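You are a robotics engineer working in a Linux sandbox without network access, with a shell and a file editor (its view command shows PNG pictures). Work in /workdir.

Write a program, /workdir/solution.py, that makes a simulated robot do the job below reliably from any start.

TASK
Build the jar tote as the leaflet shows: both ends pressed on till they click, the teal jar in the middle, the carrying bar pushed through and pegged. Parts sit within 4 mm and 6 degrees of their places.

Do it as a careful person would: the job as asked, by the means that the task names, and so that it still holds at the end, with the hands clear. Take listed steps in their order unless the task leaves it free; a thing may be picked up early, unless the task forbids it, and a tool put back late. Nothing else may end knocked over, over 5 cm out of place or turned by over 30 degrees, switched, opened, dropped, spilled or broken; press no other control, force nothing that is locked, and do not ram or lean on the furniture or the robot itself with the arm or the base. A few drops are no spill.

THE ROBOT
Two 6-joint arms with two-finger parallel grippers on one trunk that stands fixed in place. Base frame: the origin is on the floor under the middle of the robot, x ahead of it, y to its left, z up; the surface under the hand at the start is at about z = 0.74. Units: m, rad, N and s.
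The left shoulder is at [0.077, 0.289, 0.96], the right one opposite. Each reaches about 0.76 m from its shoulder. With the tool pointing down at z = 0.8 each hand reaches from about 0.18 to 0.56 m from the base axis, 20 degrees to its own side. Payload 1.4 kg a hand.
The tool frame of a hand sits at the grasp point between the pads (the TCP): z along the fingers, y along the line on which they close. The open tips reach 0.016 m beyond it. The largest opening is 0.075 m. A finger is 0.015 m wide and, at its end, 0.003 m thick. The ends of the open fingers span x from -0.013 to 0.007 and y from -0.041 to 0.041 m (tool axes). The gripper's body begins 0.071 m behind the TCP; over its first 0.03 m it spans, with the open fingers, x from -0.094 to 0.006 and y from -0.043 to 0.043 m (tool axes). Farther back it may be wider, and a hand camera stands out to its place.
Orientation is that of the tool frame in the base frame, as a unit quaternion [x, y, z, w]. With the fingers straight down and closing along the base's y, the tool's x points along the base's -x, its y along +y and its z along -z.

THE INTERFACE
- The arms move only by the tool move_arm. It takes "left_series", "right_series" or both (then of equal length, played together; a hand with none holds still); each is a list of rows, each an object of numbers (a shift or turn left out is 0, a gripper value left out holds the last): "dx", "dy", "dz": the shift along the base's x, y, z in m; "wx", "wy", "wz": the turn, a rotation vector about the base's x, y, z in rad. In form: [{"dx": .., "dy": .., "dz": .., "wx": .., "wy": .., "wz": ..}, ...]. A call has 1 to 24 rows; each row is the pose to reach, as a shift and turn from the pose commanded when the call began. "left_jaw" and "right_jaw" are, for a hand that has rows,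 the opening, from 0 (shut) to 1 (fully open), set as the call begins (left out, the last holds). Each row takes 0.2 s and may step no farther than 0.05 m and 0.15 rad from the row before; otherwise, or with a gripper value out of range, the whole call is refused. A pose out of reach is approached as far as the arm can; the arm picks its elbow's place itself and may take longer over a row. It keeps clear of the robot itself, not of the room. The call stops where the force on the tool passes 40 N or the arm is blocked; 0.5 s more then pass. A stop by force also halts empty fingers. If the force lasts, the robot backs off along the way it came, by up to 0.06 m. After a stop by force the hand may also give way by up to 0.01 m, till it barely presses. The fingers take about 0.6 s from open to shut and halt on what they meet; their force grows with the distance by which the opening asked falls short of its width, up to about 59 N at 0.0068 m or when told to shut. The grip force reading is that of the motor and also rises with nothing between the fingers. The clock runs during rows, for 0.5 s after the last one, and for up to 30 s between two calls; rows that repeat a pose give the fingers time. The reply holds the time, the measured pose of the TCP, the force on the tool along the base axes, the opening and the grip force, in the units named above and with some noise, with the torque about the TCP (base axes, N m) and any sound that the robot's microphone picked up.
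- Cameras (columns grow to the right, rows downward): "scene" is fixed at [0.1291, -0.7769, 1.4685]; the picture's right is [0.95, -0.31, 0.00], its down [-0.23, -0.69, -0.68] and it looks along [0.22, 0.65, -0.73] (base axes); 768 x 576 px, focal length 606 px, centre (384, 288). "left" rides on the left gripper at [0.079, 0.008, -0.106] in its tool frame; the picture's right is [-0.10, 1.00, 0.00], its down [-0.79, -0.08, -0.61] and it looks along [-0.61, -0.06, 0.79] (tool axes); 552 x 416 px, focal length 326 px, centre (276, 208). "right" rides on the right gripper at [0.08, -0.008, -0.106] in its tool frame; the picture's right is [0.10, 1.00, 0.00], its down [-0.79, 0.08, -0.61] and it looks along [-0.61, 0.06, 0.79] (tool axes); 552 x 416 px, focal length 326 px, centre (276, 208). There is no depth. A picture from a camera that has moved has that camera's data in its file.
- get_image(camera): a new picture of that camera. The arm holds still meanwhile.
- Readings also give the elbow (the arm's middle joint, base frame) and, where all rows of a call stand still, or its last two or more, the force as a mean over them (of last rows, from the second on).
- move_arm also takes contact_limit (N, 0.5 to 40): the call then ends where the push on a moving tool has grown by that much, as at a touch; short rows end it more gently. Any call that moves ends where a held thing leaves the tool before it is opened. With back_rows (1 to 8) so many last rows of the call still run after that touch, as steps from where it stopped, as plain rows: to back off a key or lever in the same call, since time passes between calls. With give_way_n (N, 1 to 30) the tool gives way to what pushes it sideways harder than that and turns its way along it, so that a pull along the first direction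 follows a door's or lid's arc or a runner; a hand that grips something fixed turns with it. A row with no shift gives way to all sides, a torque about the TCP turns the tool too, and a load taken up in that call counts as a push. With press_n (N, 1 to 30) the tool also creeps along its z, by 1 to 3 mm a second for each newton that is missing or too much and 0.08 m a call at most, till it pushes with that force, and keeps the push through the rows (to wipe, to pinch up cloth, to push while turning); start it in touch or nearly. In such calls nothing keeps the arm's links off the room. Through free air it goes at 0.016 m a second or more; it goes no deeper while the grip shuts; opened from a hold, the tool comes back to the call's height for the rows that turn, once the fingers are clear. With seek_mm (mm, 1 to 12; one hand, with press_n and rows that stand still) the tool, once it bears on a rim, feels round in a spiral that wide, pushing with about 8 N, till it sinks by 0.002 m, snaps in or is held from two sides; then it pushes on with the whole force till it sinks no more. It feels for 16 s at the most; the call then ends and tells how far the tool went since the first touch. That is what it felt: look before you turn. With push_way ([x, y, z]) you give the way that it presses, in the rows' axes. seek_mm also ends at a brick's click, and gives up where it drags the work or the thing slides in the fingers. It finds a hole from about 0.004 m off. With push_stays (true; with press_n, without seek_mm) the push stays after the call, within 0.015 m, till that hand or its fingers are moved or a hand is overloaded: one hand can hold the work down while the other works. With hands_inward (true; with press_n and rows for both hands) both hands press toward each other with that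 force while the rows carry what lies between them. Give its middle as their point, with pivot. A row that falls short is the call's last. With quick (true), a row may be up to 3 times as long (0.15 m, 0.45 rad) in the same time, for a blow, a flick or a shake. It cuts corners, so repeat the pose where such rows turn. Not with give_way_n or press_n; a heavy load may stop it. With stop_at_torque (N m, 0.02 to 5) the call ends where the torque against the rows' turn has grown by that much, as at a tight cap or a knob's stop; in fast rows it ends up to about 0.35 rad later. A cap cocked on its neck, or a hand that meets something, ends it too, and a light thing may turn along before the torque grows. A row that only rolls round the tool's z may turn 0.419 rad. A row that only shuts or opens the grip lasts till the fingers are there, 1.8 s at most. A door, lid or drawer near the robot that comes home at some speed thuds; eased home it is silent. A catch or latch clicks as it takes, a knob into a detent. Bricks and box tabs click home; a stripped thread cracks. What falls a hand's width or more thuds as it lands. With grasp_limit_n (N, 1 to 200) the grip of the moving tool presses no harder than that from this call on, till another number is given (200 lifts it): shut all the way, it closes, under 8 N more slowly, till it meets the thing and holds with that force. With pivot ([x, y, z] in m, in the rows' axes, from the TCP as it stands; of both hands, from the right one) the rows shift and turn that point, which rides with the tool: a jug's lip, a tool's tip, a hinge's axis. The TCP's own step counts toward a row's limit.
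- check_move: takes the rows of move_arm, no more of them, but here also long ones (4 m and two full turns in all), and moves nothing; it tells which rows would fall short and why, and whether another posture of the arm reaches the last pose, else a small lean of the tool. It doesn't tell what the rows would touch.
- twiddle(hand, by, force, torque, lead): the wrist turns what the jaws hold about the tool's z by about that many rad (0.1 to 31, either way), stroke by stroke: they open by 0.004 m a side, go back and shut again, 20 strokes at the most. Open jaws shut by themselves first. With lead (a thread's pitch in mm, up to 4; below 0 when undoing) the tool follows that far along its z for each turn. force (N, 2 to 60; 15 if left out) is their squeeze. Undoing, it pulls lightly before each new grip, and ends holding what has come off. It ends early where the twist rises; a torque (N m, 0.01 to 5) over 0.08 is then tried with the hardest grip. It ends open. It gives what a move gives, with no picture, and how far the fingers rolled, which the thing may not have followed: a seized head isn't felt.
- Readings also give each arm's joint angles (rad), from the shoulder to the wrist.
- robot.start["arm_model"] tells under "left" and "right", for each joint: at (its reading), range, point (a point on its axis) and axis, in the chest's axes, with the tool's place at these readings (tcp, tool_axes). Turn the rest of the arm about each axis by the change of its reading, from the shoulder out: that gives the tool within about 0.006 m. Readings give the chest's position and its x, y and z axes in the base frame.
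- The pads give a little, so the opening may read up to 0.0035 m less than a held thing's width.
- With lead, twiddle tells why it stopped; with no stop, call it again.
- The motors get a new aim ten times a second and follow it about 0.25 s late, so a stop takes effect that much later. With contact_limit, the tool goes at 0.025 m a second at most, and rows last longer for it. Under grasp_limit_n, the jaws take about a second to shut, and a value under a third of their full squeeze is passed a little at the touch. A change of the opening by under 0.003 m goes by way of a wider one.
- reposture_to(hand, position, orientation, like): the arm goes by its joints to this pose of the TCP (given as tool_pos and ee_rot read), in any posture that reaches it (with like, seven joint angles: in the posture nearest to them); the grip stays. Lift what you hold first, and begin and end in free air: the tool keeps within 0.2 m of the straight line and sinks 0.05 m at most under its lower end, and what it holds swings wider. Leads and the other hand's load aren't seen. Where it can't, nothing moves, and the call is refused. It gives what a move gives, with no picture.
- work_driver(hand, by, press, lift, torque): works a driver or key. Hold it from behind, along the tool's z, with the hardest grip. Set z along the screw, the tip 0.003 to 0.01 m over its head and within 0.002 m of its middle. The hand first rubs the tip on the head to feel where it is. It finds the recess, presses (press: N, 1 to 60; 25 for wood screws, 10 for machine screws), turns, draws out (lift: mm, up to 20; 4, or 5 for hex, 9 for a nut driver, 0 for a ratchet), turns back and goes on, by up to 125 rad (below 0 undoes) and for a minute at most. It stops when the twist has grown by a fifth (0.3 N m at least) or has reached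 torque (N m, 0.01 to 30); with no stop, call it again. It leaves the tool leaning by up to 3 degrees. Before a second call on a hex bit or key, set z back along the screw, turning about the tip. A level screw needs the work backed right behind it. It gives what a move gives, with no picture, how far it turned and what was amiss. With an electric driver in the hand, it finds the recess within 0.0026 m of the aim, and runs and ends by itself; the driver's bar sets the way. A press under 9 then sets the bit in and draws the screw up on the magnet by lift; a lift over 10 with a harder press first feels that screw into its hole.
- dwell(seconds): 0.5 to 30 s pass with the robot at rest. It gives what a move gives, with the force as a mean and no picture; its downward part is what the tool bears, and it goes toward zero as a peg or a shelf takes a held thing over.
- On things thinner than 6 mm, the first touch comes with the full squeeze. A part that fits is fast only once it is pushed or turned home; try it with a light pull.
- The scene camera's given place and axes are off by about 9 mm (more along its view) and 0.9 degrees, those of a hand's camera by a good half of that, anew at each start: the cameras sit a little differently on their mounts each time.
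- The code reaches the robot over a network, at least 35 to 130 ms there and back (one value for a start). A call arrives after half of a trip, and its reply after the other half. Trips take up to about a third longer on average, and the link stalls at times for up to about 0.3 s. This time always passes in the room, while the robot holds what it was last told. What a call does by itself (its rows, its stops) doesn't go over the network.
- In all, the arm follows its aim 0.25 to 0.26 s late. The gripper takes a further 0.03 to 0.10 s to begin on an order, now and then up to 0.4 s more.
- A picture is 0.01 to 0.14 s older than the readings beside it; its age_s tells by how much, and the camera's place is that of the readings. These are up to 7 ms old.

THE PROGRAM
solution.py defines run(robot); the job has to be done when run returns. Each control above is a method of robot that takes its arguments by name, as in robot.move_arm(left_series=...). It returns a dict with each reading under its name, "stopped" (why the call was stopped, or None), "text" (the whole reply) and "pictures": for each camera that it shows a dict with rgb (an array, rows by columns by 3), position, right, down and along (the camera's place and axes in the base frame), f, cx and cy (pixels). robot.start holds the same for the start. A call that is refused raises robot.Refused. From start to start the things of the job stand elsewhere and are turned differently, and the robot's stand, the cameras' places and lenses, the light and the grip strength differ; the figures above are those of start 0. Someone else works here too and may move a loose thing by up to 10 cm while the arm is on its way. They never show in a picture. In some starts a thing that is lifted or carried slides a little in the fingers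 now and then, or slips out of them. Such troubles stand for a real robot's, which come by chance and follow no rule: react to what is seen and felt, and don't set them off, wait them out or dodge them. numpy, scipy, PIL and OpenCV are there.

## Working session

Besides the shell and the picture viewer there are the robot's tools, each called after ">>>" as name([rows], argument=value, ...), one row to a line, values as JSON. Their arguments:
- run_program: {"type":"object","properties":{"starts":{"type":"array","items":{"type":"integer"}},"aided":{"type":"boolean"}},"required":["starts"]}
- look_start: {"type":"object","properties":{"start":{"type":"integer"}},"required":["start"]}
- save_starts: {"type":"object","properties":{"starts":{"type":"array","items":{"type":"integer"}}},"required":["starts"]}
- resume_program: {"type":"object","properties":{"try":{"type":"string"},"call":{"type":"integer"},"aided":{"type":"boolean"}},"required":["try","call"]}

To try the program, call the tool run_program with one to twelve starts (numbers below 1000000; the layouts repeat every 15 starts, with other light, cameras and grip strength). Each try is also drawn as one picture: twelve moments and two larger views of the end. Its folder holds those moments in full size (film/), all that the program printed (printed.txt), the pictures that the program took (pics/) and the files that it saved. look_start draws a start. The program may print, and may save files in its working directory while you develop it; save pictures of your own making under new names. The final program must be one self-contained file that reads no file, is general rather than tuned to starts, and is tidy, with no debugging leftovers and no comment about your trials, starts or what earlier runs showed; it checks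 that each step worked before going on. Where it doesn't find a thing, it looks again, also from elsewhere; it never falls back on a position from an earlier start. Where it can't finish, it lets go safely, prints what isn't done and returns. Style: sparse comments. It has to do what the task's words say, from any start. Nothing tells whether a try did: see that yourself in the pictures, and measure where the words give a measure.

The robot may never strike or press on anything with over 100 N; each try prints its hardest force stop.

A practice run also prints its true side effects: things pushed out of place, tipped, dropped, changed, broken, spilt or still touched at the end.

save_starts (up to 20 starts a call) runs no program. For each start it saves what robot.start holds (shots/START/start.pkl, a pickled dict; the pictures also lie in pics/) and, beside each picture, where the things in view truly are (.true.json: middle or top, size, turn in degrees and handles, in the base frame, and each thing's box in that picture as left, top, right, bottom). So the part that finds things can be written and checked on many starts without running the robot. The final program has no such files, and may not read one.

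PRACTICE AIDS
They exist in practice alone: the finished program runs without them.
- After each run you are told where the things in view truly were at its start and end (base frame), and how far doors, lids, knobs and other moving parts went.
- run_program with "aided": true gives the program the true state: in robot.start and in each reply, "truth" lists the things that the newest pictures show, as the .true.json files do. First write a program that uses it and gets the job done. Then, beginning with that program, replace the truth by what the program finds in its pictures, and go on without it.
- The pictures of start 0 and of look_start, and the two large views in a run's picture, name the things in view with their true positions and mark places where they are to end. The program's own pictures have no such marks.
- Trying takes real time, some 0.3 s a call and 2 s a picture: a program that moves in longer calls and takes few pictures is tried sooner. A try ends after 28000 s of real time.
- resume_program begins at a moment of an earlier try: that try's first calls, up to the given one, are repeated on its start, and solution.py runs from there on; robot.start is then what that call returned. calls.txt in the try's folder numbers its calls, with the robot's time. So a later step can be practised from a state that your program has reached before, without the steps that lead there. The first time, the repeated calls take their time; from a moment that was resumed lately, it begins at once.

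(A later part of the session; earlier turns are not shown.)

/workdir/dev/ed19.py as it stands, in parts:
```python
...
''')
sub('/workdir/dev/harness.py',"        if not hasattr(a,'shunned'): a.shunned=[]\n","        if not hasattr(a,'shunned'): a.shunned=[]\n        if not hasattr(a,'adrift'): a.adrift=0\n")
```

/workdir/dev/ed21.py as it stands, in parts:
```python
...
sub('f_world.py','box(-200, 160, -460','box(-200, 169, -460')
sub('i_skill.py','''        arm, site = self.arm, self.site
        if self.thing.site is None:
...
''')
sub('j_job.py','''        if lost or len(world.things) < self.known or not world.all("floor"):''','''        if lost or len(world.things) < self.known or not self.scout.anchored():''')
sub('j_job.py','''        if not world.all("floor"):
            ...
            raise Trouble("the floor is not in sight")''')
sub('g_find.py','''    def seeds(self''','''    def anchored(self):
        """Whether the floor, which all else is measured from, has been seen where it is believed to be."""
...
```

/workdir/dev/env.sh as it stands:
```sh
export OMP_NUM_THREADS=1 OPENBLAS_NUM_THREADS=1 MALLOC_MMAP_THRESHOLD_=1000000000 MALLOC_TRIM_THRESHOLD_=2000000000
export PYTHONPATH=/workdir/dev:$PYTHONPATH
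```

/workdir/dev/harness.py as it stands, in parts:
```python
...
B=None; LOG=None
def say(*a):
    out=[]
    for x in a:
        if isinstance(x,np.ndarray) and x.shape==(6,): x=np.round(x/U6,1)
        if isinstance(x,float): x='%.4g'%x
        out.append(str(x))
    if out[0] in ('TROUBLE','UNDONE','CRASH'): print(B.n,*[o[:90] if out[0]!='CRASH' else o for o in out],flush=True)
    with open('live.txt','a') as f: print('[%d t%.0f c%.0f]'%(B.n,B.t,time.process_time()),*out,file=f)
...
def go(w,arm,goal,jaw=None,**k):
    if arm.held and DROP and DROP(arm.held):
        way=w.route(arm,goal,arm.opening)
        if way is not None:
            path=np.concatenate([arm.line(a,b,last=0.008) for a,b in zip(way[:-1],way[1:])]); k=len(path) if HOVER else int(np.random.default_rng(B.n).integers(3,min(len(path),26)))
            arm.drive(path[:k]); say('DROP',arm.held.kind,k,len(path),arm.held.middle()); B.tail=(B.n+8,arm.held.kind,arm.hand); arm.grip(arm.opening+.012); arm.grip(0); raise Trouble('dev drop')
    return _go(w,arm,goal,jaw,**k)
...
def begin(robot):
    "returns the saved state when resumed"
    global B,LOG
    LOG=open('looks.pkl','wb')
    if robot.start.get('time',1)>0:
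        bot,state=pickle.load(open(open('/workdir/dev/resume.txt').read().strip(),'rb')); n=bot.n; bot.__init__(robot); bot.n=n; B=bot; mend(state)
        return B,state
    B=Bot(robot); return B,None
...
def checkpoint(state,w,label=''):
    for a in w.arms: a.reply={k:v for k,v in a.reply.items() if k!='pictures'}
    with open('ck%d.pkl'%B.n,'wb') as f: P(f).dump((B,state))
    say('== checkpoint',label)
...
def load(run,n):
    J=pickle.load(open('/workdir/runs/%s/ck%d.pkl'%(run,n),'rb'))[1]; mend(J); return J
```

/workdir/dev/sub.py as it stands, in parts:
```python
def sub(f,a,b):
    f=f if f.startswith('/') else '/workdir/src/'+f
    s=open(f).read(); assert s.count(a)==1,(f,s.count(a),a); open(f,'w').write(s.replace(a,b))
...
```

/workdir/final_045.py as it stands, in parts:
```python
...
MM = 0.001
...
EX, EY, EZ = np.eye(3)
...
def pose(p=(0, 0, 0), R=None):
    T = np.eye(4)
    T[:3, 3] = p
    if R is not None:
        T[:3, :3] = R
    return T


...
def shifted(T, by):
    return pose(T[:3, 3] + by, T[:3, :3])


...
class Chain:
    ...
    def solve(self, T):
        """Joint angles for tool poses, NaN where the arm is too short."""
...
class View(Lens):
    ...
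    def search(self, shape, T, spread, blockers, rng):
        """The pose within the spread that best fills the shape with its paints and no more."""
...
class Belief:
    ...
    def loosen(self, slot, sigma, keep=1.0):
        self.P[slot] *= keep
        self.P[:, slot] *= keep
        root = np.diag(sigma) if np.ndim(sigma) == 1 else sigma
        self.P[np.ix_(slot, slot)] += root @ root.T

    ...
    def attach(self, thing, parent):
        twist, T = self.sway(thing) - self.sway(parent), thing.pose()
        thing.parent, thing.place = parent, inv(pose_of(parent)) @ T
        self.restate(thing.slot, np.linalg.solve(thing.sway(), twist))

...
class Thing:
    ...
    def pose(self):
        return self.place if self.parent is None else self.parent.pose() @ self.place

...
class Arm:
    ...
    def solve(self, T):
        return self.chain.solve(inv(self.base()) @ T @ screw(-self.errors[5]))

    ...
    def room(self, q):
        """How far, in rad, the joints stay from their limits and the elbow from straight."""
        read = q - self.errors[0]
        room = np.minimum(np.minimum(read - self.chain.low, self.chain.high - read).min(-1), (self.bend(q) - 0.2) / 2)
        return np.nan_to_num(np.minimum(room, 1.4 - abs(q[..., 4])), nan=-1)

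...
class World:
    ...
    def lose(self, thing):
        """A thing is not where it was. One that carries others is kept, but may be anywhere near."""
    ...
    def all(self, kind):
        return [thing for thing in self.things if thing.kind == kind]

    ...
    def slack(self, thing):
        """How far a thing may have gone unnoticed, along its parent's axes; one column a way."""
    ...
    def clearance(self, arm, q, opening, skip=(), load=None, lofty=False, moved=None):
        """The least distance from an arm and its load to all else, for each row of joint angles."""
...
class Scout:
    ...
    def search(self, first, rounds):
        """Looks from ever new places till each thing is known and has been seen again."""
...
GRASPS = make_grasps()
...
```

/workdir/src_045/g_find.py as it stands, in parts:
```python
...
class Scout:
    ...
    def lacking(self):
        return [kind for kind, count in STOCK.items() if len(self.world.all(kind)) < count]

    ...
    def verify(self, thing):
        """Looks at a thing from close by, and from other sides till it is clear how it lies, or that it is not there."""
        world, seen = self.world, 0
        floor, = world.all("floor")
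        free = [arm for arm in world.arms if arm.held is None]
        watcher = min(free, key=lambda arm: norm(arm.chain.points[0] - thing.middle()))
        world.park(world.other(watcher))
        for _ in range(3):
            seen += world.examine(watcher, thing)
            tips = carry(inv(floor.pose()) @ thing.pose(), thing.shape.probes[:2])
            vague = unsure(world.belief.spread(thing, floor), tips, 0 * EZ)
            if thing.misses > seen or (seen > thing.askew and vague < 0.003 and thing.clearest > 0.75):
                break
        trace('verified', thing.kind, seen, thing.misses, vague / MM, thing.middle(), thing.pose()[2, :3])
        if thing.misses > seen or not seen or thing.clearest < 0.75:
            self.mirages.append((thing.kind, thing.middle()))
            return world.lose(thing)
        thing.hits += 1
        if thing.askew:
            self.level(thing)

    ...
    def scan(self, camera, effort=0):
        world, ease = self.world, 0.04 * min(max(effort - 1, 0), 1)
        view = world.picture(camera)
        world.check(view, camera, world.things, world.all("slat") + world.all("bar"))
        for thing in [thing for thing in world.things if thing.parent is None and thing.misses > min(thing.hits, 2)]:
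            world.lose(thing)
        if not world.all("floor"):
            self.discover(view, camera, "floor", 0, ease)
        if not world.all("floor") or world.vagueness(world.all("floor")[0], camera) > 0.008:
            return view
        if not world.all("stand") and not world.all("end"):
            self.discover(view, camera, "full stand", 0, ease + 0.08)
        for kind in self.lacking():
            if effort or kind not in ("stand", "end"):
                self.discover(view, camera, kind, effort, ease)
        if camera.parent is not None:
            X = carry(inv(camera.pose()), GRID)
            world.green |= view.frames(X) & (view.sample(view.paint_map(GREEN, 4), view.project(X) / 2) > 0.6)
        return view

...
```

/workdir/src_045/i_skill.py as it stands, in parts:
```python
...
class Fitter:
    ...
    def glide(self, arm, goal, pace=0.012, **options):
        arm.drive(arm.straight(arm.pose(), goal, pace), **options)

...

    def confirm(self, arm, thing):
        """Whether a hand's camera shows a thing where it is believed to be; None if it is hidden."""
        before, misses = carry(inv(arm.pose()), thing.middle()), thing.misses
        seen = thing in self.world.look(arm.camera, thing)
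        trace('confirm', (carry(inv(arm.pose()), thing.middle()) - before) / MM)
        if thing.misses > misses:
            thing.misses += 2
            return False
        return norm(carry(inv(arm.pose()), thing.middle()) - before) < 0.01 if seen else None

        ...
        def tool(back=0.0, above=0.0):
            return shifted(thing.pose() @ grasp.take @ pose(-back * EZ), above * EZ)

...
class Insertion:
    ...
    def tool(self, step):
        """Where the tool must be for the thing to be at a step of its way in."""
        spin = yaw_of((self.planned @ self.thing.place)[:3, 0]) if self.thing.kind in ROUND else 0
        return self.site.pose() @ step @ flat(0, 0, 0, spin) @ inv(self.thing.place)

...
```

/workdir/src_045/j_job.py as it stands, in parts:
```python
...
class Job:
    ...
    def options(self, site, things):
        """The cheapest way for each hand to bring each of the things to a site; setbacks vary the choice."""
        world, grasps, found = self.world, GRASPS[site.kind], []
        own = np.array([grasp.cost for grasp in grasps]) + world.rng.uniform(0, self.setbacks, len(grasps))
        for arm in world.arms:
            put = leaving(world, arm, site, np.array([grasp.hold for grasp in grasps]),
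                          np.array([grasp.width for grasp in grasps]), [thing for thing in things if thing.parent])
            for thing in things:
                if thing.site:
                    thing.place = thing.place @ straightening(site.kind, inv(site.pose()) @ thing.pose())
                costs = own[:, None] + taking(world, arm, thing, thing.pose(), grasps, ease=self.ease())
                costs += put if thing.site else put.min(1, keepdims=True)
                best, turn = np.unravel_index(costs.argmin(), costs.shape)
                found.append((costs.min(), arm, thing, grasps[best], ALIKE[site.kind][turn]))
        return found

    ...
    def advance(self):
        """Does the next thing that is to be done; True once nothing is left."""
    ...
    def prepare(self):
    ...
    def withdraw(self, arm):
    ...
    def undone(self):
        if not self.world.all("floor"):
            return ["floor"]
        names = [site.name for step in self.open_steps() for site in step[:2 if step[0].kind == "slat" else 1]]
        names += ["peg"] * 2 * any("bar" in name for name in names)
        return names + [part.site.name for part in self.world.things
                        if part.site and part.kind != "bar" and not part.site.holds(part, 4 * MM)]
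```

>>> run_program(starts=[283,282,284,285,286,288], aided=true)

```text
start 283: the program ran to its end; ended at 124 s after 76 calls; force stops 0; side effects: none; picture: runs/048_start283/film.png
truly, at the start (base frame, m): tote floor middle [0.414, -0.052, 0.751], turned -96.0 degrees; turned peg middle [0.318, -0.104, 0.766], turned 61.0 degrees; turned peg middle [0.269, -0.244, 0.766], turned -54.0 degrees; side slat middle [0.512, -0.026, 0.754], turned 93.0 degrees; side slat middle [0.594, 0.042, 0.754], turned -80.0 degrees; side slat middle [0.311, 0.169, 0.754], turned 93.0 degrees; side slat middle [0.367, 0.233, 0.754], turned -85.0 degrees; painted jar middle [0.524, -0.309, 0.77], turned 27.0 degrees; painted jar middle [0.32, -0.307, 0.77], turned 12.0 degrees; painted jar middle [0.417, -0.315, 0.77], turned 2.0 degrees; carrying bar middle [0.461, -0.239, 0.748], turned -4.0 degrees; tote end middle [0.48, 0.252, 0.833], turned -96.0 degrees; tote end middle [0.473, 0.182, 0.833], turned -96.0 degrees; slotted stand middle [0.477, 0.217, 0.758], turned -96.0 degrees; peg block middle [0.345, -0.405, 0.754], turned -90.0 degrees
truly, at the end (base frame, m): tote floor middle [0.414, -0.052, 0.751], turned -95.0 degrees; turned peg middle [0.318, -0.104, 0.766], turned 61.0 degrees; turned peg middle [0.269, -0.244, 0.766], turned -54.0 degrees; side slat middle [0.512, -0.026, 0.754], turned 93.0 degrees; side slat middle [0.594, 0.042, 0.754], turned -80.0 degrees; side slat middle [0.311, 0.169, 0.754], turned 93.0 degrees; side slat middle [0.367, 0.233, 0.754], turned -85.0 degrees; painted jar middle [0.524, -0.309, 0.77], turned 27.0 degrees; painted jar middle [0.32, -0.307, 0.77], turned 12.0 degrees; painted jar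 middle [0.417, -0.315, 0.77], turned 2.0 degrees; carrying bar middle [0.461, -0.239, 0.748], turned -4.0 degrees; tote end middle [0.48, 0.249, 0.833], turned -96.0 degrees; tote end middle [0.403, -0.166, 0.838], turned -95.0 degrees; peg block middle [0.345, -0.405, 0.754], turned -90.0 degrees; slotted stand middle [0.476, 0.214, 0.758], turned -96.0 degrees; leaflet middle [0.771, -0.031, 0.873], turned -88.0 degrees
44 TROUBLE dev drop

start 282: the program ran to its end; ended at 249 s after 114 calls; force stops 0; side effects: tt end1 is still touched; picture: runs/048_start282/film.png
truly, at the start (base frame, m): tote floor middle [0.319, 0.024, 0.751], turned -113.0 degrees; turned peg middle [0.283, -0.411, 0.766], turned 26.0 degrees; turned peg middle [0.278, -0.313, 0.766], turned -93.0 degrees; side slat middle [0.476, 0.023, 0.754], turned -79.0 degrees; side slat middle [0.586, 0.013, 0.754], turned -89.0 degrees; side slat middle [0.456, 0.37, 0.754], turned -180.0 degrees; painted jar middle [0.49, -0.283, 0.77], turned -35.0 degrees; painted jar middle [0.283, -0.261, 0.77], turned -168.0 degrees; painted jar middle [0.374, -0.267, 0.77], turned -22.0 degrees; carrying bar middle [0.376, -0.147, 0.748], turned -2.0 degrees; tote end middle [0.411, 0.289, 0.833], turned -88.0 degrees; tote end middle [0.414, 0.219, 0.833], turned -88.0 degrees; slotted stand middle [0.413, 0.254, 0.758], turned -88.0 degrees; peg block middle [0.295, -0.355, 0.754], turned -90.0 degrees; leaflet middle [0.711, -0.024, 0.873], turned -89.0 degrees
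truly, at the end (base frame, m): tote floor middle [0.319, 0.025, 0.751], turned -113.0 degrees; turned peg middle [0.283, -0.411, 0.766], turned 26.0 degrees; turned peg middle [0.278, -0.313, 0.766], turned -93.0 degrees; side slat middle [0.476, 0.023, 0.754], turned -79.0 degrees; side slat middle [0.586, 0.013, 0.754], turned -89.0 degrees; side slat middle [0.456, 0.37, 0.754], turned -180.0 degrees; painted jar middle [0.49, -0.283, 0.77], turned -35.0 degrees; painted jar middle [0.283, -0.261, 0.77], turned -168.0 degrees; painted jar middle [0.374, -0.267, 0.77], turned -22.0 degrees; carrying bar middle [0.376, -0.147, 0.748], turned -2.0 degrees; tote end middle [0.411, 0.289, 0.833], turned -88.0 degrees; tote end middle [0.273, -0.082, 0.881], turned -113.0 degrees; slotted stand middle [0.413, 0.254, 0.758], turned -88.0 degrees; peg block middle [0.295, -0.355, 0.754], turned -90.0 degrees
40 TROUBLE dev drop

start 284: the program ran to its end; ended at 116 s after 69 calls; force stops 0; side effects: none; picture: runs/048_start284/film.png
truly, at the start (base frame, m): tote floor middle [0.422, -0.08, 0.751], turned -90.0 degrees; turned peg middle [0.35, -0.337, 0.766], turned 25.0 degrees; turned peg middle [0.399, -0.284, 0.766], turned 71.0 degrees; side slat middle [0.304, -0.05, 0.754], turned 91.0 degrees; side slat middle [0.522, -0.068, 0.754], turned -82.0 degrees; side slat middle [0.302, 0.252, 0.754], turned -94.0 degrees; side slat middle [0.443, 0.25, 0.754], turned 100.0 degrees; painted jar middle [0.544, -0.342, 0.77], turned 20.0 degrees; painted jar middle [0.296, -0.294, 0.77], turned -91.0 degrees; painted jar middle [0.462, -0.36, 0.77], turned -34.0 degrees; carrying bar middle [0.45, -0.245, 0.748], turned 0.0 degrees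; tote end middle [0.567, 0.265, 0.833], turned -86.0 degrees; tote end middle [0.572, 0.195, 0.833], turned -86.0 degrees; peg block middle [0.345, -0.405, 0.754], turned -90.0 degrees; leaflet middle [0.714, -0.1, 0.873], turned -89.0 degrees; slotted stand middle [0.57, 0.23, 0.758], turned -86.0 degrees
truly, at the end (base frame, m): tote floor middle [0.42, -0.08, 0.751], turned -90.0 degrees; turned peg middle [0.35, -0.337, 0.766], turned 25.0 degrees; turned peg middle [0.399, -0.284, 0.766], turned 71.0 degrees; side slat middle [0.522, -0.068, 0.754], turned -82.0 degrees; side slat middle [0.302, 0.252, 0.754], turned -94.0 degrees; side slat middle [0.443, 0.25, 0.754], turned 100.0 degrees; painted jar middle [0.544, -0.342, 0.77], turned 20.0 degrees; painted jar middle [0.296, -0.294, 0.77], turned -91.0 degrees; painted jar middle [0.462, -0.36, 0.77], turned -34.0 degrees; carrying bar middle [0.45, -0.245, 0.748], turned 0.0 degrees; tote end middle [0.567, 0.263, 0.833], turned -86.0 degrees; tote end middle [0.42, -0.195, 0.838], turned -90.0 degrees; peg block middle [0.345, -0.405, 0.754], turned -90.0 degrees; leaflet middle [0.714, -0.1, 0.873], turned -89.0 degrees; small pink t-shirt middle [0.422, -0.606, 0.766]
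41 TROUBLE dev drop

start 285: the program ran to its end; ended at 265 s after 140 calls; force stops 0; side effects: none; picture: runs/048_start285/film.png
truly, at the start (base frame, m): tote floor middle [0.384, -0.024, 0.751], turned -91.0 degrees; turned peg middle [0.24, -0.507, 0.766], turned 113.0 degrees; turned peg middle [0.31, -0.492, 0.766], turned 152.0 degrees; side slat middle [0.481, -0.038, 0.754], turned -93.0 degrees; side slat middle [0.293, 0.004, 0.754], turned -90.0 degrees; side slat middle [0.237, 0.205, 0.754], turned -94.0 degrees; side slat middle [0.396, 0.268, 0.754], turned 96.0 degrees; painted jar middle [0.447, -0.324, 0.77], turned -41.0 degrees; painted jar middle [0.257, -0.313, 0.77], turned 3.0 degrees; painted jar middle [0.33, -0.315, 0.77], turned -101.0 degrees; carrying bar middle [0.402, -0.235, 0.748], turned -5.0 degrees; tote end middle [0.519, 0.258, 0.833], turned -99.0 degrees; tote end middle [0.508, 0.189, 0.833], turned -99.0 degrees; peg block middle [0.295, -0.405, 0.754], turned -90.0 degrees; small pink t-shirt middle [0.372, -0.606, 0.766]; slotted stand middle [0.513, 0.224, 0.758], turned -99.0 degrees
truly, at the end (base frame, m): tote floor middle [0.384, -0.024, 0.751], turned -91.0 degrees; turned peg middle [0.24, -0.507, 0.766], turned 113.0 degrees; turned peg middle [0.31, -0.492, 0.766], turned 152.0 degrees; side slat middle [0.481, -0.038, 0.754], turned -93.0 degrees; side slat middle [0.293, 0.004, 0.754], turned -90.0 degrees; side slat middle [0.237, 0.205, 0.754], turned -94.0 degrees; side slat middle [0.396, 0.268, 0.754], turned 96.0 degrees; painted jar middle [0.447, -0.324, 0.77], turned -41.0 degrees; painted jar middle [0.257, -0.313, 0.77], turned 3.0 degrees; painted jar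 middle [0.33, -0.315, 0.77], turned -101.0 degrees; carrying bar middle [0.402, -0.235, 0.748], turned -5.0 degrees; tote end middle [0.519, 0.258, 0.833], turned -99.0 degrees; tote end middle [0.384, -0.049, 0.766], turned 80.0 degrees; peg block middle [0.295, -0.405, 0.754], turned -90.0 degrees; small pink t-shirt middle [0.372, -0.606, 0.766]; slotted stand middle [0.513, 0.224, 0.758], turned -99.0 degrees
41 TROUBLE dev drop
126 TROUBLE the floor is not in sight

start 286: the program ran to its end; ended at 270 s after 138 calls; force stops 0; side effects: none; picture: runs/048_start286/film.png
truly, at the start (base frame, m): tote floor middle [0.439, -0.076, 0.751], turned -82.0 degrees; turned peg middle [0.328, -0.275, 0.766], turned 73.0 degrees; turned peg middle [0.282, -0.466, 0.766], turned -100.0 degrees; side slat middle [0.576, -0.059, 0.754], turned -89.0 degrees; side slat middle [0.62, -0.039, 0.754], turned -92.0 degrees; side slat middle [0.294, 0.154, 0.754], turned 87.0 degrees; side slat middle [0.353, 0.271, 0.754], turned 94.0 degrees; painted jar middle [0.592, -0.336, 0.77], turned 25.0 degrees; painted jar middle [0.329, -0.33, 0.77], turned 2.0 degrees; painted jar middle [0.484, -0.337, 0.77], turned 36.0 degrees; carrying bar middle [0.463, -0.24, 0.748], turned 1.0 degrees; tote end middle [0.517, 0.255, 0.833], turned -53.0 degrees; tote end middle [0.559, 0.199, 0.833], turned -53.0 degrees; peg block middle [0.345, -0.405, 0.754], turned -90.0 degrees; slotted stand middle [0.538, 0.227, 0.758], turned -53.0 degrees
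truly, at the end (base frame, m): tote floor middle [0.439, -0.076, 0.751], turned -82.0 degrees; turned peg middle [0.328, -0.275, 0.766], turned 73.0 degrees; turned peg middle [0.282, -0.466, 0.766], turned -100.0 degrees; side slat middle [0.576, -0.059, 0.754], turned -89.0 degrees; side slat middle [0.62, -0.039, 0.754], turned -92.0 degrees; side slat middle [0.294, 0.154, 0.754], turned 87.0 degrees; side slat middle [0.353, 0.271, 0.754], turned 94.0 degrees; painted jar middle [0.592, -0.336, 0.77], turned 25.0 degrees; painted jar middle [0.329, -0.33, 0.77], turned 2.0 degrees; painted jar middle [0.484, -0.337, 0.77], turned 36.0 degrees; carrying bar middle [0.463, -0.24, 0.748], turned 1.0 degrees; tote end middle [0.42, -0.099, 0.766], turned -146.0 degrees; tote end middle [0.559, 0.199, 0.833], turned -53.0 degrees; peg block middle [0.345, -0.405, 0.754], turned -90.0 degrees; small pink t-shirt middle [0.422, -0.606, 0.766]; slotted stand middle [0.538, 0.227, 0.758], turned -53.0 degrees
40 TROUBLE dev drop
124 TROUBLE the floor is not in sight

start 288: the program ran to its end; ended at 212 s after 99 calls; force stops 0; side effects: tt end1 is still touched; picture: runs/048_start288/film.png
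truly, at the start (base frame, m): tote floor middle [0.454, -0.069, 0.751], turned -87.0 degrees; turned peg middle [0.329, -0.458, 0.766], turned 49.0 degrees; turned peg middle [0.348, -0.393, 0.772], turned 9.0 degrees; side slat middle [0.555, -0.078, 0.754], turned -86.0 degrees; side slat middle [0.599, -0.042, 0.754], turned -87.0 degrees; side slat middle [0.326, 0.135, 0.754], turned 102.0 degrees; side slat middle [0.532, 0.343, 0.754], turned -14.0 degrees; painted jar middle [0.561, -0.305, 0.77], turned 49.0 degrees; painted jar middle [0.331, -0.308, 0.77], turned -32.0 degrees; painted jar middle [0.445, -0.321, 0.77], turned 31.0 degrees; carrying bar middle [0.418, -0.243, 0.748], turned 1.0 degrees; tote end middle [0.555, 0.226, 0.833], turned -107.0 degrees; tote end middle [0.534, 0.16, 0.833], turned -107.0 degrees; slotted stand middle [0.545, 0.193, 0.758], turned -107.0 degrees; peg block middle [0.322, -0.397, 0.754], turned -81.0 degrees
truly, at the end (base frame, m): tote floor middle [0.451, -0.065, 0.751], turned -87.0 degrees; turned peg middle [0.329, -0.458, 0.766], turned 49.0 degrees; turned peg middle [0.348, -0.393, 0.772], turned 9.0 degrees; side slat middle [0.555, -0.078, 0.754], turned -86.0 degrees; side slat middle [0.599, -0.042, 0.754], turned -87.0 degrees; side slat middle [0.326, 0.135, 0.754], turned 102.0 degrees; painted jar middle [0.561, -0.305, 0.77], turned 49.0 degrees; painted jar middle [0.331, -0.308, 0.77], turned -32.0 degrees; painted jar middle [0.445, -0.321, 0.77], turned 31.0 degrees; carrying bar middle [0.418, -0.243, 0.748], turned 1.0 degrees; tote end middle [0.457, -0.18, 0.872], turned -86.0 degrees; peg block middle [0.322, -0.397, 0.754], turned -81.0 degrees; leaflet middle [0.741, -0.157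, 0.873], turned -87.0 degrees; small pink t-shirt middle [0.422, -0.606, 0.766]; slotted stand middle [0.543, 0.189, 0.758], turned -107.0 degrees
42 TROUBLE dev drop
```

```bash
cd /workdir; for d in runs/048_*; do echo $d; grep -h "DROP\|after\|found\|plan" $d/live.txt | sed -n '/plan/,$p' | cut -c1-170 | head -12; done
```

```text
runs/048_start282
[27 t54 c16] plan end 0.03564 left [  0.   0. 146.] [ 0.17  0.   -0.98] tip 0
[38 t76 c17] DROP end 24 24 [ 0.28 -0.08  0.87]
[39 t78 c17]    after [ 0.27 -0.08  0.95] [([0.411, 0.289, 0.833], 0), ([0.275, -0.081, 0.839], 0)]
[40 t81 c17]    after [ 0.27 -0.08  0.95] [([0.411, 0.289, 0.833], 0), ([0.274, -0.081, 0.839], 0)]
[41 t87 c17]    after [0.32 0.27 1.01] [([0.411, 0.289, 0.833], 0), ([0.274, -0.081, 0.839], 0)]
[42 t90 c17]    after [0.3  0.3  1.01] [([0.411, 0.289, 0.833], 0), ([0.274, -0.081, 0.839], 0)]
[43 t96 c17]    after [0.3  0.3  1.01] [([0.411, 0.289, 0.833], 0), ([0.274, -0.081, 0.839], 0)]
[44 t98 c17]    after [0.3  0.3  1.01] [([0.411, 0.289, 0.833], 0), ([0.274, -0.081, 0.839], 0)]
[46 t104 c19]    after [0.3  0.3  1.01] [([0.411, 0.289, 0.833], 0), ([0.274, -0.081, 0.839], 0)]
[59 t134 c28] found floor [0.32 0.03 0.75] [-0.  0.  1.] 0.93 0.58 398 merit 0.12 0
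[65 t150 c36] found end [ 0.28 -0.08  0.84] [0.01 0.01 1.  ] 0.99 0.98 107 merit 0.07 1
[80 t192 c45] found bar [ 0.38 -0.15  0.76] [0.05 0.95 0.31] 1.00 0.94 166 merit 0.13 1
runs/048_start283
[27 t54 c15] plan end 1.02 right [  0.   0. 146.] [ 0.87  0.   -0.5 ] tip 0
[42 t84 c16] DROP end 26 26 [ 0.4  -0.17  0.87]
[43 t86 c16]    after [ 0.41 -0.17  0.93] [([0.48, 0.249, 0.833], 0), ([0.395, -0.168, 0.849], 0)]
[44 t89 c16]    after [ 0.4  -0.17  0.93] [([0.48, 0.249, 0.833], 0), ([0.398, -0.168, 0.849], 2)]
[45 t91 c16]    after [ 0.4  -0.17  0.93] [([0.48, 0.249, 0.833], 0), ([0.398, -0.167, 0.85], 2)]
[47 t99 c18]    after [ 0.4  -0.17  0.93] [([0.48, 0.249, 0.833], 0), ([0.398, -0.166, 0.851], 2)]
[48 t101 c18]    after [ 0.4  -0.17  0.93] [([0.48, 0.249, 0.833], 0), ([0.398, -0.166, 0.851], 2)]
[50 t105 c18]    after [ 0.41 -0.17  0.94] [([0.48, 0.249, 0.833], 0), ([0.401, -0.166, 0.861], 1)]
runs/048_start284
[27 t55 c16] plan end 1.611 left [  0.  14. 130.] [ 0.   -0.94 -0.34] tip 0
[39 t82 c17] DROP end 29 29 [ 0.42 -0.19  0.87]
[40 t84 c17]    after [ 0.41 -0.19  0.91] [([0.567, 0.263, 0.833], 0), ([0.418, -0.187, 0.848], 1)]
[41 t87 c17]    after [ 0.41 -0.19  0.91] [([0.567, 0.263, 0.833], 0), ([0.418, -0.19, 0.849], 2)]
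[42 t89 c17]    after [ 0.41 -0.19  0.91] [([0.567, 0.263, 0.833], 0), ([0.417, -0.193, 0.853], 1)]
[44 t92 c17]    after [ 0.41 -0.19  0.91] [([0.567, 0.263, 0.833], 0), ([0.419, -0.195, 0.846], 1)]
[46 t99 c18]    after [ 0.41 -0.19  0.91] [([0.567, 0.263, 0.833], 0), ([0.42, -0.194, 0.846], 1)]
runs/048_start285
[27 t56 c15] plan end 0.9944 left [  0.   0. 163.] [ 0.   -0.77 -0.64] tip 0
[39 t80 c16] DROP end 30 30 [ 0.38 -0.14  0.87]
[40 t82 c16]    after [ 0.37 -0.15  0.96] [([0.519, 0.258, 0.833], 0), ([0.382, -0.079, 0.821], 44)]
[41 t85 c16]    after [ 0.37 -0.15  0.96] [([0.519, 0.258, 0.833], 0), ([0.384, -0.049, 0.766], 90)]
[42 t91 c16]    after [0.3  0.3  1.01] [([0.519, 0.258, 0.833], 0), ([0.384, -0.049, 0.766], 90)]
[43 t93 c16]    after [0.3  0.3  1.01] [([0.519, 0.258, 0.833], 0), ([0.384, -0.049, 0.766], 90)]
[44 t99 c16]    after [0.3  0.3  1.01] [([0.519, 0.258, 0.833], 0), ([0.384, -0.049, 0.766], 90)]
[45 t101 c16]    after [0.3  0.3  1.01] [([0.519, 0.258, 0.833], 0), ([0.384, -0.049, 0.766], 90)]
[47 t107 c18]    after [0.3  0.3  1.01] [([0.519, 0.258, 0.833], 0), ([0.384, -0.049, 0.766], 90)]
runs/048_start286
[27 t56 c17] plan end 1.227 left [  0.   0. 146.] [ 0.77  0.   -0.64] tip 0
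[38 t82 c18] DROP end 42 42 [ 0.45 -0.19  0.87]
[39 t84 c18]    after [ 0.45 -0.19  0.94] [([0.42, -0.099, 0.766], 90), ([0.559, 0.199, 0.833], 0)]
[40 t87 c18]    after [ 0.46 -0.19  0.94] [([0.42, -0.099, 0.766], 90), ([0.559, 0.199, 0.833], 0)]
[41 t93 c18]    after [0.31 0.29 1.02] [([0.42, -0.099, 0.766], 90), ([0.559, 0.199, 0.833], 0)]
[42 t95 c18]    after [0.29 0.3  1.01] [([0.42, -0.099, 0.766], 90), ([0.559, 0.199, 0.833], 0)]
[43 t101 c18]    after [0.29 0.3  1.01] [([0.42, -0.099, 0.766], 90), ([0.559, 0.199, 0.833], 0)]
[44 t104 c18]    after [0.29 0.3  1.01] [([0.42, -0.099, 0.766], 90), ([0.559, 0.199, 0.833], 0)]
[46 t110 c21]    after [0.29 0.3  1.01] [([0.42, -0.099, 0.766], 90), ([0.559, 0.199, 0.833], 0)]
runs/048_start288
[27 t52 c13] plan end 1.289 right [  0.   0. 146.] [ 0.87  0.   -0.5 ] tip 0
[40 t83 c15] DROP end 28 28 [ 0.46 -0.18  0.87]
[41 t85 c15]    after [ 0.46 -0.19  0.94] [([0.553, 0.223, 0.833], 0), ([0.461, -0.184, 0.839], 0)]
[42 t88 c15]    after [ 0.46 -0.18  0.94] [([0.553, 0.223, 0.833], 0), ([0.46, -0.183, 0.839], 0)]
[43 t94 c15]    after [ 0.28 -0.21  1.04] [([0.553, 0.223, 0.833], 0), ([0.46, -0.183, 0.839], 0)]
[44 t96 c15]    after [ 0.28 -0.21  1.04] [([0.553, 0.223, 0.833], 0), ([0.46, -0.183, 0.839], 0)]
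[46 t102 c17]    after [ 0.3  -0.12  1.06] [([0.553, 0.223, 0.833], 0), ([0.46, -0.183, 0.839], 0)]
[48 t108 c19]    after [ 0.22 -0.2   0.99] [([0.553, 0.223, 0.833], 0), ([0.46, -0.183, 0.839], 0)]
[69 t163 c38] found end [ 0.46 -0.18  0.84] [0.01 0.   1.  ] 0.99 0.97 139 merit 0.07 1
[76 t183 c46] plan end 6.781 left [ -3.76   0.   158.37] [ 0.94  0.   -0.34] tip 0
```

```bash
cd /workdir; cp final_045.py solution.py; . dev/env.sh; cat > dev/t_slip.py <<'E'
import glob,re
for f in sorted(glob.glob('/workdir/runs/0[2-9]*/live.txt')):
    L=open(f).read().split('\n')
    fl=[l for l in L if 'found floor' in l]
    for i,l in enumerate(L):
        if 'TROUBLE' in l and 'left the tool' in l:
            lost=[x for x in L[i:i+6] if ' lost ' in x]
            kind=lost[0].split('lost ')[1].split(' [')[0] if lost else None
            fnd=[x for x in L[i:i+400] if kind and 'found '+kind in x][:1]
            print(f.split('/')[-2],l.split()[0],re.search(r'row \d+',l).group(),lost[0].split('lost ')[1] if lost else '-','|',fnd[0].split('found ')[1][:60] if fnd else '', '| floor',fl[0].split('floor ')[1][:18] if fl else '')
E
python dev/t_slip.py; grep -n "" runs/048_start285/live.txt | sed -n '/TROUBLE/,$p' | cut -c1-200 | head -40; python dev/looks.py 048_start285 552 46 48 50 51 53 55
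```

```text
023_start4 [104 row 20 slat [0.36 0.04 0.87] |  | floor 
023_start5 [298 row 10 teal jar [ 0.39 -0.23  0.89] |  | floor 
029_start110 [230 row 10 jar [ 0.47 -0.23  0.91] | jar [ 0.42 -0.22  0.77] [ 0.01 -0.    1.  ] 1.01 0.95 78 0.9 | floor [ 0.44 -0.    0.75
029_start14 [263 row 10 jar [ 0.46 -0.36  0.81] | jar [ 0.47 -0.36  0.77] [0.   0.02 1.  ] 0.97 0.92 77 0.97 | floor [ 0.42 -0.08  0.75
029_start9 [304 row 9 bar [ 0.46 -0.25  0.91] | bar [ 0.44 -0.25  0.74] [-0.02  0.98 -0.17] 1.01 0.94 138 0. | floor [ 0.43 -0.08  0.75
031_start107 [371 row 10 jar [ 0.32 -0.02  0.81] | jar [ 0.32 -0.02  0.77] [-0. -0.  1.] 0.98 0.95 72 merit 0.1 | floor [ 0.42 -0.06  0.75
033_start211 [660 row 12 jar [ 0.34 -0.07  0.91] | jar [ 0.3  -0.05  0.77] [-0.  0.  1.] 1.00 0.98 79 merit 0.1 | floor [ 0.44 -0.09  0.75
033_start212 [239 row 10 teal jar [ 0.32 -0.3   0.81] | teal jar [ 0.32 -0.3   0.77] [-0. -0.  1.] 0.86 0.75 93 meri | floor [ 0.41 -0.06  0.75
033_start212 [277 row 10 jar [ 0.51 -0.34  0.81] | jar [ 0.51 -0.34  0.77] [-0.  0.  1.] 1.01 0.94 74 merit 0.1 | floor [ 0.41 -0.06  0.75
033_start212 [318 row 9 bar [ 0.47 -0.24  0.79] | bar [ 0.47 -0.24  0.75] [ 0. -0.  1.] 0.99 0.91 134 merit 0. | floor [ 0.41 -0.06  0.75
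033_start214 [66 row 3 end [0.45 0.11 0.89] | end [0.57 0.2  0.83] [-0.75  0.22 -0.63] 0.75 0.90 101 merit | floor [0.38 0.01 0.75] [
034_start214 [58 row 10 end [0.53 0.39 0.87] | end [0.52 0.38 0.83] [-0. -0.  1.] 0.90 0.56 99 merit 0.12 0 | floor [0.39 0.01 0.75] [
035_start225 [261 row 11 teal jar [ 0.26 -0.32  0.81] | teal jar [ 0.26 -0.32  0.77] [0.01 0.   1.  ] 0.89 0.74 86 m | floor [ 0.39 -0.03  0.75
035_start227 [244 row 11 teal jar [ 0.26 -0.28  0.87] | teal jar [ 0.31 -0.32  0.77] [0.01 0.   1.  ] 0.96 0.78 92 m | floor [ 0.41 -0.06  0.75
035_start229 [216 row 9 jar [ 0.51 -0.26  0.82] | jar [ 0.51 -0.26  0.77] [0. 0. 1.] 1.00 0.94 87 merit 0.12 0 | floor [0.38 0.02 0.75] [
035_start232 [301 row 13 bar [ 0.4  -0.19  0.89] | bar [ 0.47 -0.14  0.75] [-0.  1.  0.] 1.03 0.93 130 merit 0. | floor [0.38 0.01 0.75] [
036_start241 [154 row 9 slat [0.36 0.27 0.85] | slat [0.36 0.26 0.75] [ 0. -0.  1.] 1.01 0.87 165 merit 0.09 | floor [ 0.44 -0.09  0.75
036_start241 [232 row 11 jar [ 0.48 -0.34  0.81] | jar [ 0.49 -0.32  0.77] [-0.  0.  1.] 0.97 0.87 77 merit 0.1 | floor [ 0.44 -0.09  0.75
036_start245 [264 row 10 jar [ 0.52 -0.26  0.81] | jar [ 0.51 -0.26  0.77] [-0.  0.  1.] 0.98 0.95 76 merit 0.1 | floor [ 0.44 -0.01  0.75
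038_start250 [75 row 11 end [0.45 0.05 0.92] | end [0.59 0.06 0.77] [-0.95 -0.32 -0.03] 1.01 0.95 113 merit | floor [ 0.42 -0.07  0.75
043_start261 [45 row 11 end [ 0.4  -0.15  0.88] | end [ 0.32 -0.16  0.83] [ 0.   -0.15  0.99] 1.01 0.98 169 me | floor [ 0.41 -0.04  0.75
043_start263 [212 row 11 jar [ 0.51 -0.33  0.81] | jar [ 0.5  -0.34  0.77] [0. 0. 1.] 0.98 0.86 89 merit 0.12 0 | floor [ 0.44 -0.07  0.75
043_start263 [254 row 12 teal jar [ 0.29 -0.31  0.81] | teal jar [ 0.28 -0.31  0.77] [0. 0. 1.] 0.93 0.56 61 merit 0 | floor [ 0.44 -0.07  0.75
043_start263 [363 row 9 - |  | floor [ 0.44 -0.07  0.75
043_start263 [382 row 17 bar [ 0.24 -0.46  0.98] | bar [ 0.65 -0.18  0.82] [-0.52  0.81 -0.27] 0.79 0.50 66 mer | floor [ 0.44 -0.07  0.75
043_start263 [552 row 3 - |  | floor [ 0.44 -0.07  0.75
043_start265 [185 row 9 slat [ 0.62 -0.09  0.8 ] | slat [ 0.63 -0.09  0.75] [ 0.01 -0.01  1.  ] 1.00 0.90 118 m | floor [ 0.42 -0.07  0.75
043_start269 [290 row 10 bar [ 0.44 -0.33  0.87] | bar [ 0.46 -0.28  0.74] [-0.03 -0.04  1.  ] 1.02 0.92 134 me | floor [ 0.42 -0.08  0.75
044_start272 [316 row 10 bar [ 0.47 -0.24  0.79] | bar [ 0.47 -0.24  0.75] [-0.  1. -0.] 0.99 0.90 83 merit 0.0 | floor [ 0.41 -0.06  0.75
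33:[41 t85 c16] TROUBLE dev drop
34:[41 t85 c16] == checkpoint 1
35:[41 t85 c16] lost end [ 0.38 -0.14  0.87]
36:[42 t91 c16]    after [0.3  0.3  1.01] [([0.519, 0.258, 0.833], 0), ([0.384, -0.049, 0.766], 90)]
37:[43 t93 c16]    after [0.3  0.3  1.01] [([0.519, 0.258, 0.833], 0), ([0.384, -0.049, 0.766], 90)]
38:[44 t99 c16]    after [0.3  0.3  1.01] [([0.519, 0.258, 0.833], 0), ([0.384, -0.049, 0.766], 90)]
39:[45 t101 c16]    after [0.3  0.3  1.01] [([0.519, 0.258, 0.833], 0), ([0.384, -0.049, 0.766], 90)]
40:[47 t107 c18]    after [0.3  0.3  1.01] [([0.519, 0.258, 0.833], 0), ([0.384, -0.049, 0.766], 90)]
41:[126 t265 c45] holes 4 [-0.  0.  1.]
42:[126 t265 c45] TROUBLE the floor is not in sight
```

View /workdir/dev/m1.png

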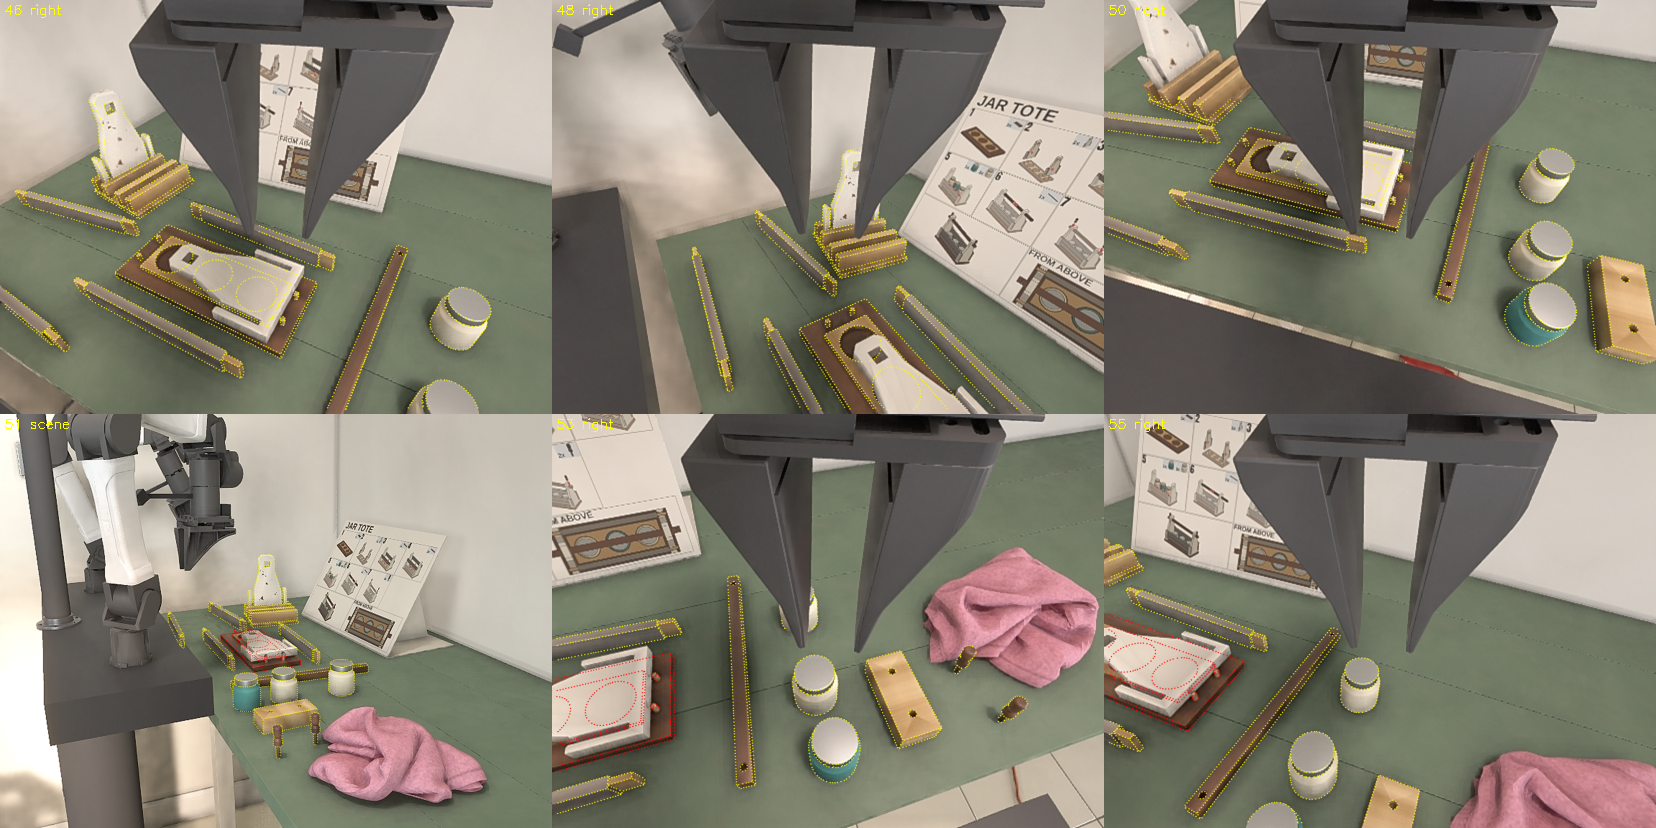

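```bash
cd /workdir/dev; . ./env.sh; cmp ../solution.py ../final_045.py && echo restored; diff -rq ../src ../src_045; cat > ed22.py <<'E'
from sub import *
sub('g_find.py','''        for thing in [thing for thing in world.things if thing.parent is None and thing.misses > min(thing.hits, 2)]:
''','''        for floor in world.all("floor"):
            # A fallen part that is yet to be found may lie on the floor and hide it.
            if effort and floor.hits > 3 and GRASPS.keys() & self.lacking():
                floor.misses = 0
        for thing in [thing for thing in world.things if thing.parent is None and thing.misses > min(thing.hits, 2)]:
''')
sub('i_skill.py','''    def confirm(self, arm, thing):''','''    def rise(self, arm):
        """Takes a hand straight up as far as there is room, since what it has lost may stand right under it."""
        q = arm.solve(np.array([shifted(arm.pose(), up * EZ) for up in np.linspace(0, 0.08, 9)]))
        spare = self.world.clearance(arm, np.nan_to_num(q), arm.opening)
        free = np.logical_and.accumulate((arm.room(q) > 0.03) & (spare > min(spare[0], 0.01) - MM))
        if free[1]:
            self.glide(arm, arm.tool(q[free][-1]))

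    def confirm(self, arm, thing):''')
sub('j_job.py','''        for arm in world.arms:
            if arm.held and arm.opening < 0.004:
                thing, arm.held = arm.held, None
                world.belief.attach(thing, thing.site and thing.site.base)
                world.belief.loosen(thing.slot, world.slack(thing))
                lost += [] if thing.site else [thing]
''','''        emptied = [arm for arm in world.arms if arm.held and arm.opening < 0.004]
        for arm in emptied:
            thing, arm.held = arm.held, None
            world.belief.attach(thing, thing.site and thing.site.base)
            world.belief.loosen(thing.slot, world.slack(thing))
            lost += [] if thing.site else [thing]
''')
sub('j_job.py','''            world.lose(thing)
        if lost or''','''            world.lose(thing)
        for arm in emptied:
            self.fitter.rise(arm)
        if lost or''')
E
python ed22.py; cat > x_main.py <<'E'
import sys; sys.path.insert(0,'/workdir/dev')
import harness
from harness import *
import resource,traceback,json
CFG=json.load(open('/workdir/dev/plan.json'))
def run(robot):
    bot,J=begin(robot); st=os.getcwd().split('start')[-1]; plan=CFG.get(st); harness.HOVER=True
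    if J is None:
        J=Job(bot); J.drop=plan; J.prepare(); w=J.world; say('lacking',J.scout.lacking(),w.wall,w.leaflet); checkpoint(J,w)
    w=J.world; troubles=0
    seated=lambda kind: sum(x.site is not None for x in w.all(kind))
    def drop(t):
        d=getattr(J,'drop',None)
        if d and t.kind==d[0] and seated(t.kind)>=d[1]: J.drop=None; return True
    harness.DROP=drop
    for n in range(STEPS):
        try:
            if J.advance(): break
        except Trouble as e:
            say('TROUBLE',e); J.setbacks+=1; troubles+=1
            if troubles>=LIMIT or J.setbacks>8: break
        except Exception: say('CRASH',traceback.format_exc()); break
        checkpoint(J,w,n)
        if plan and plan[2] and seated(plan[0])>plan[1]: break
    for arm in w.arms:
        try: J.withdraw(arm)
        except Trouble as e: say('TROUBLE',e)
    say('UNDONE',J.undone(),'troubles',troubles,'MB',resource.getrusage(0).ru_maxrss//1000)
LIMIT=12; STEPS=70
E
python - <<'E'
from sub import *
H='/workdir/dev/harness.py'
sub(H,"B.tail=(B.n+8,","B.tail=(B.n+4,")
import json
json.dump({'285':['end',0,1],'286':['end',0,1],'300':['end',1,1],'301':['end',1,1],'288':['end',0,1],'304':['end',1,1]},open('/workdir/dev/plan.json','w'))
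E
python build.py
```

```text
restored
2705 lines
```

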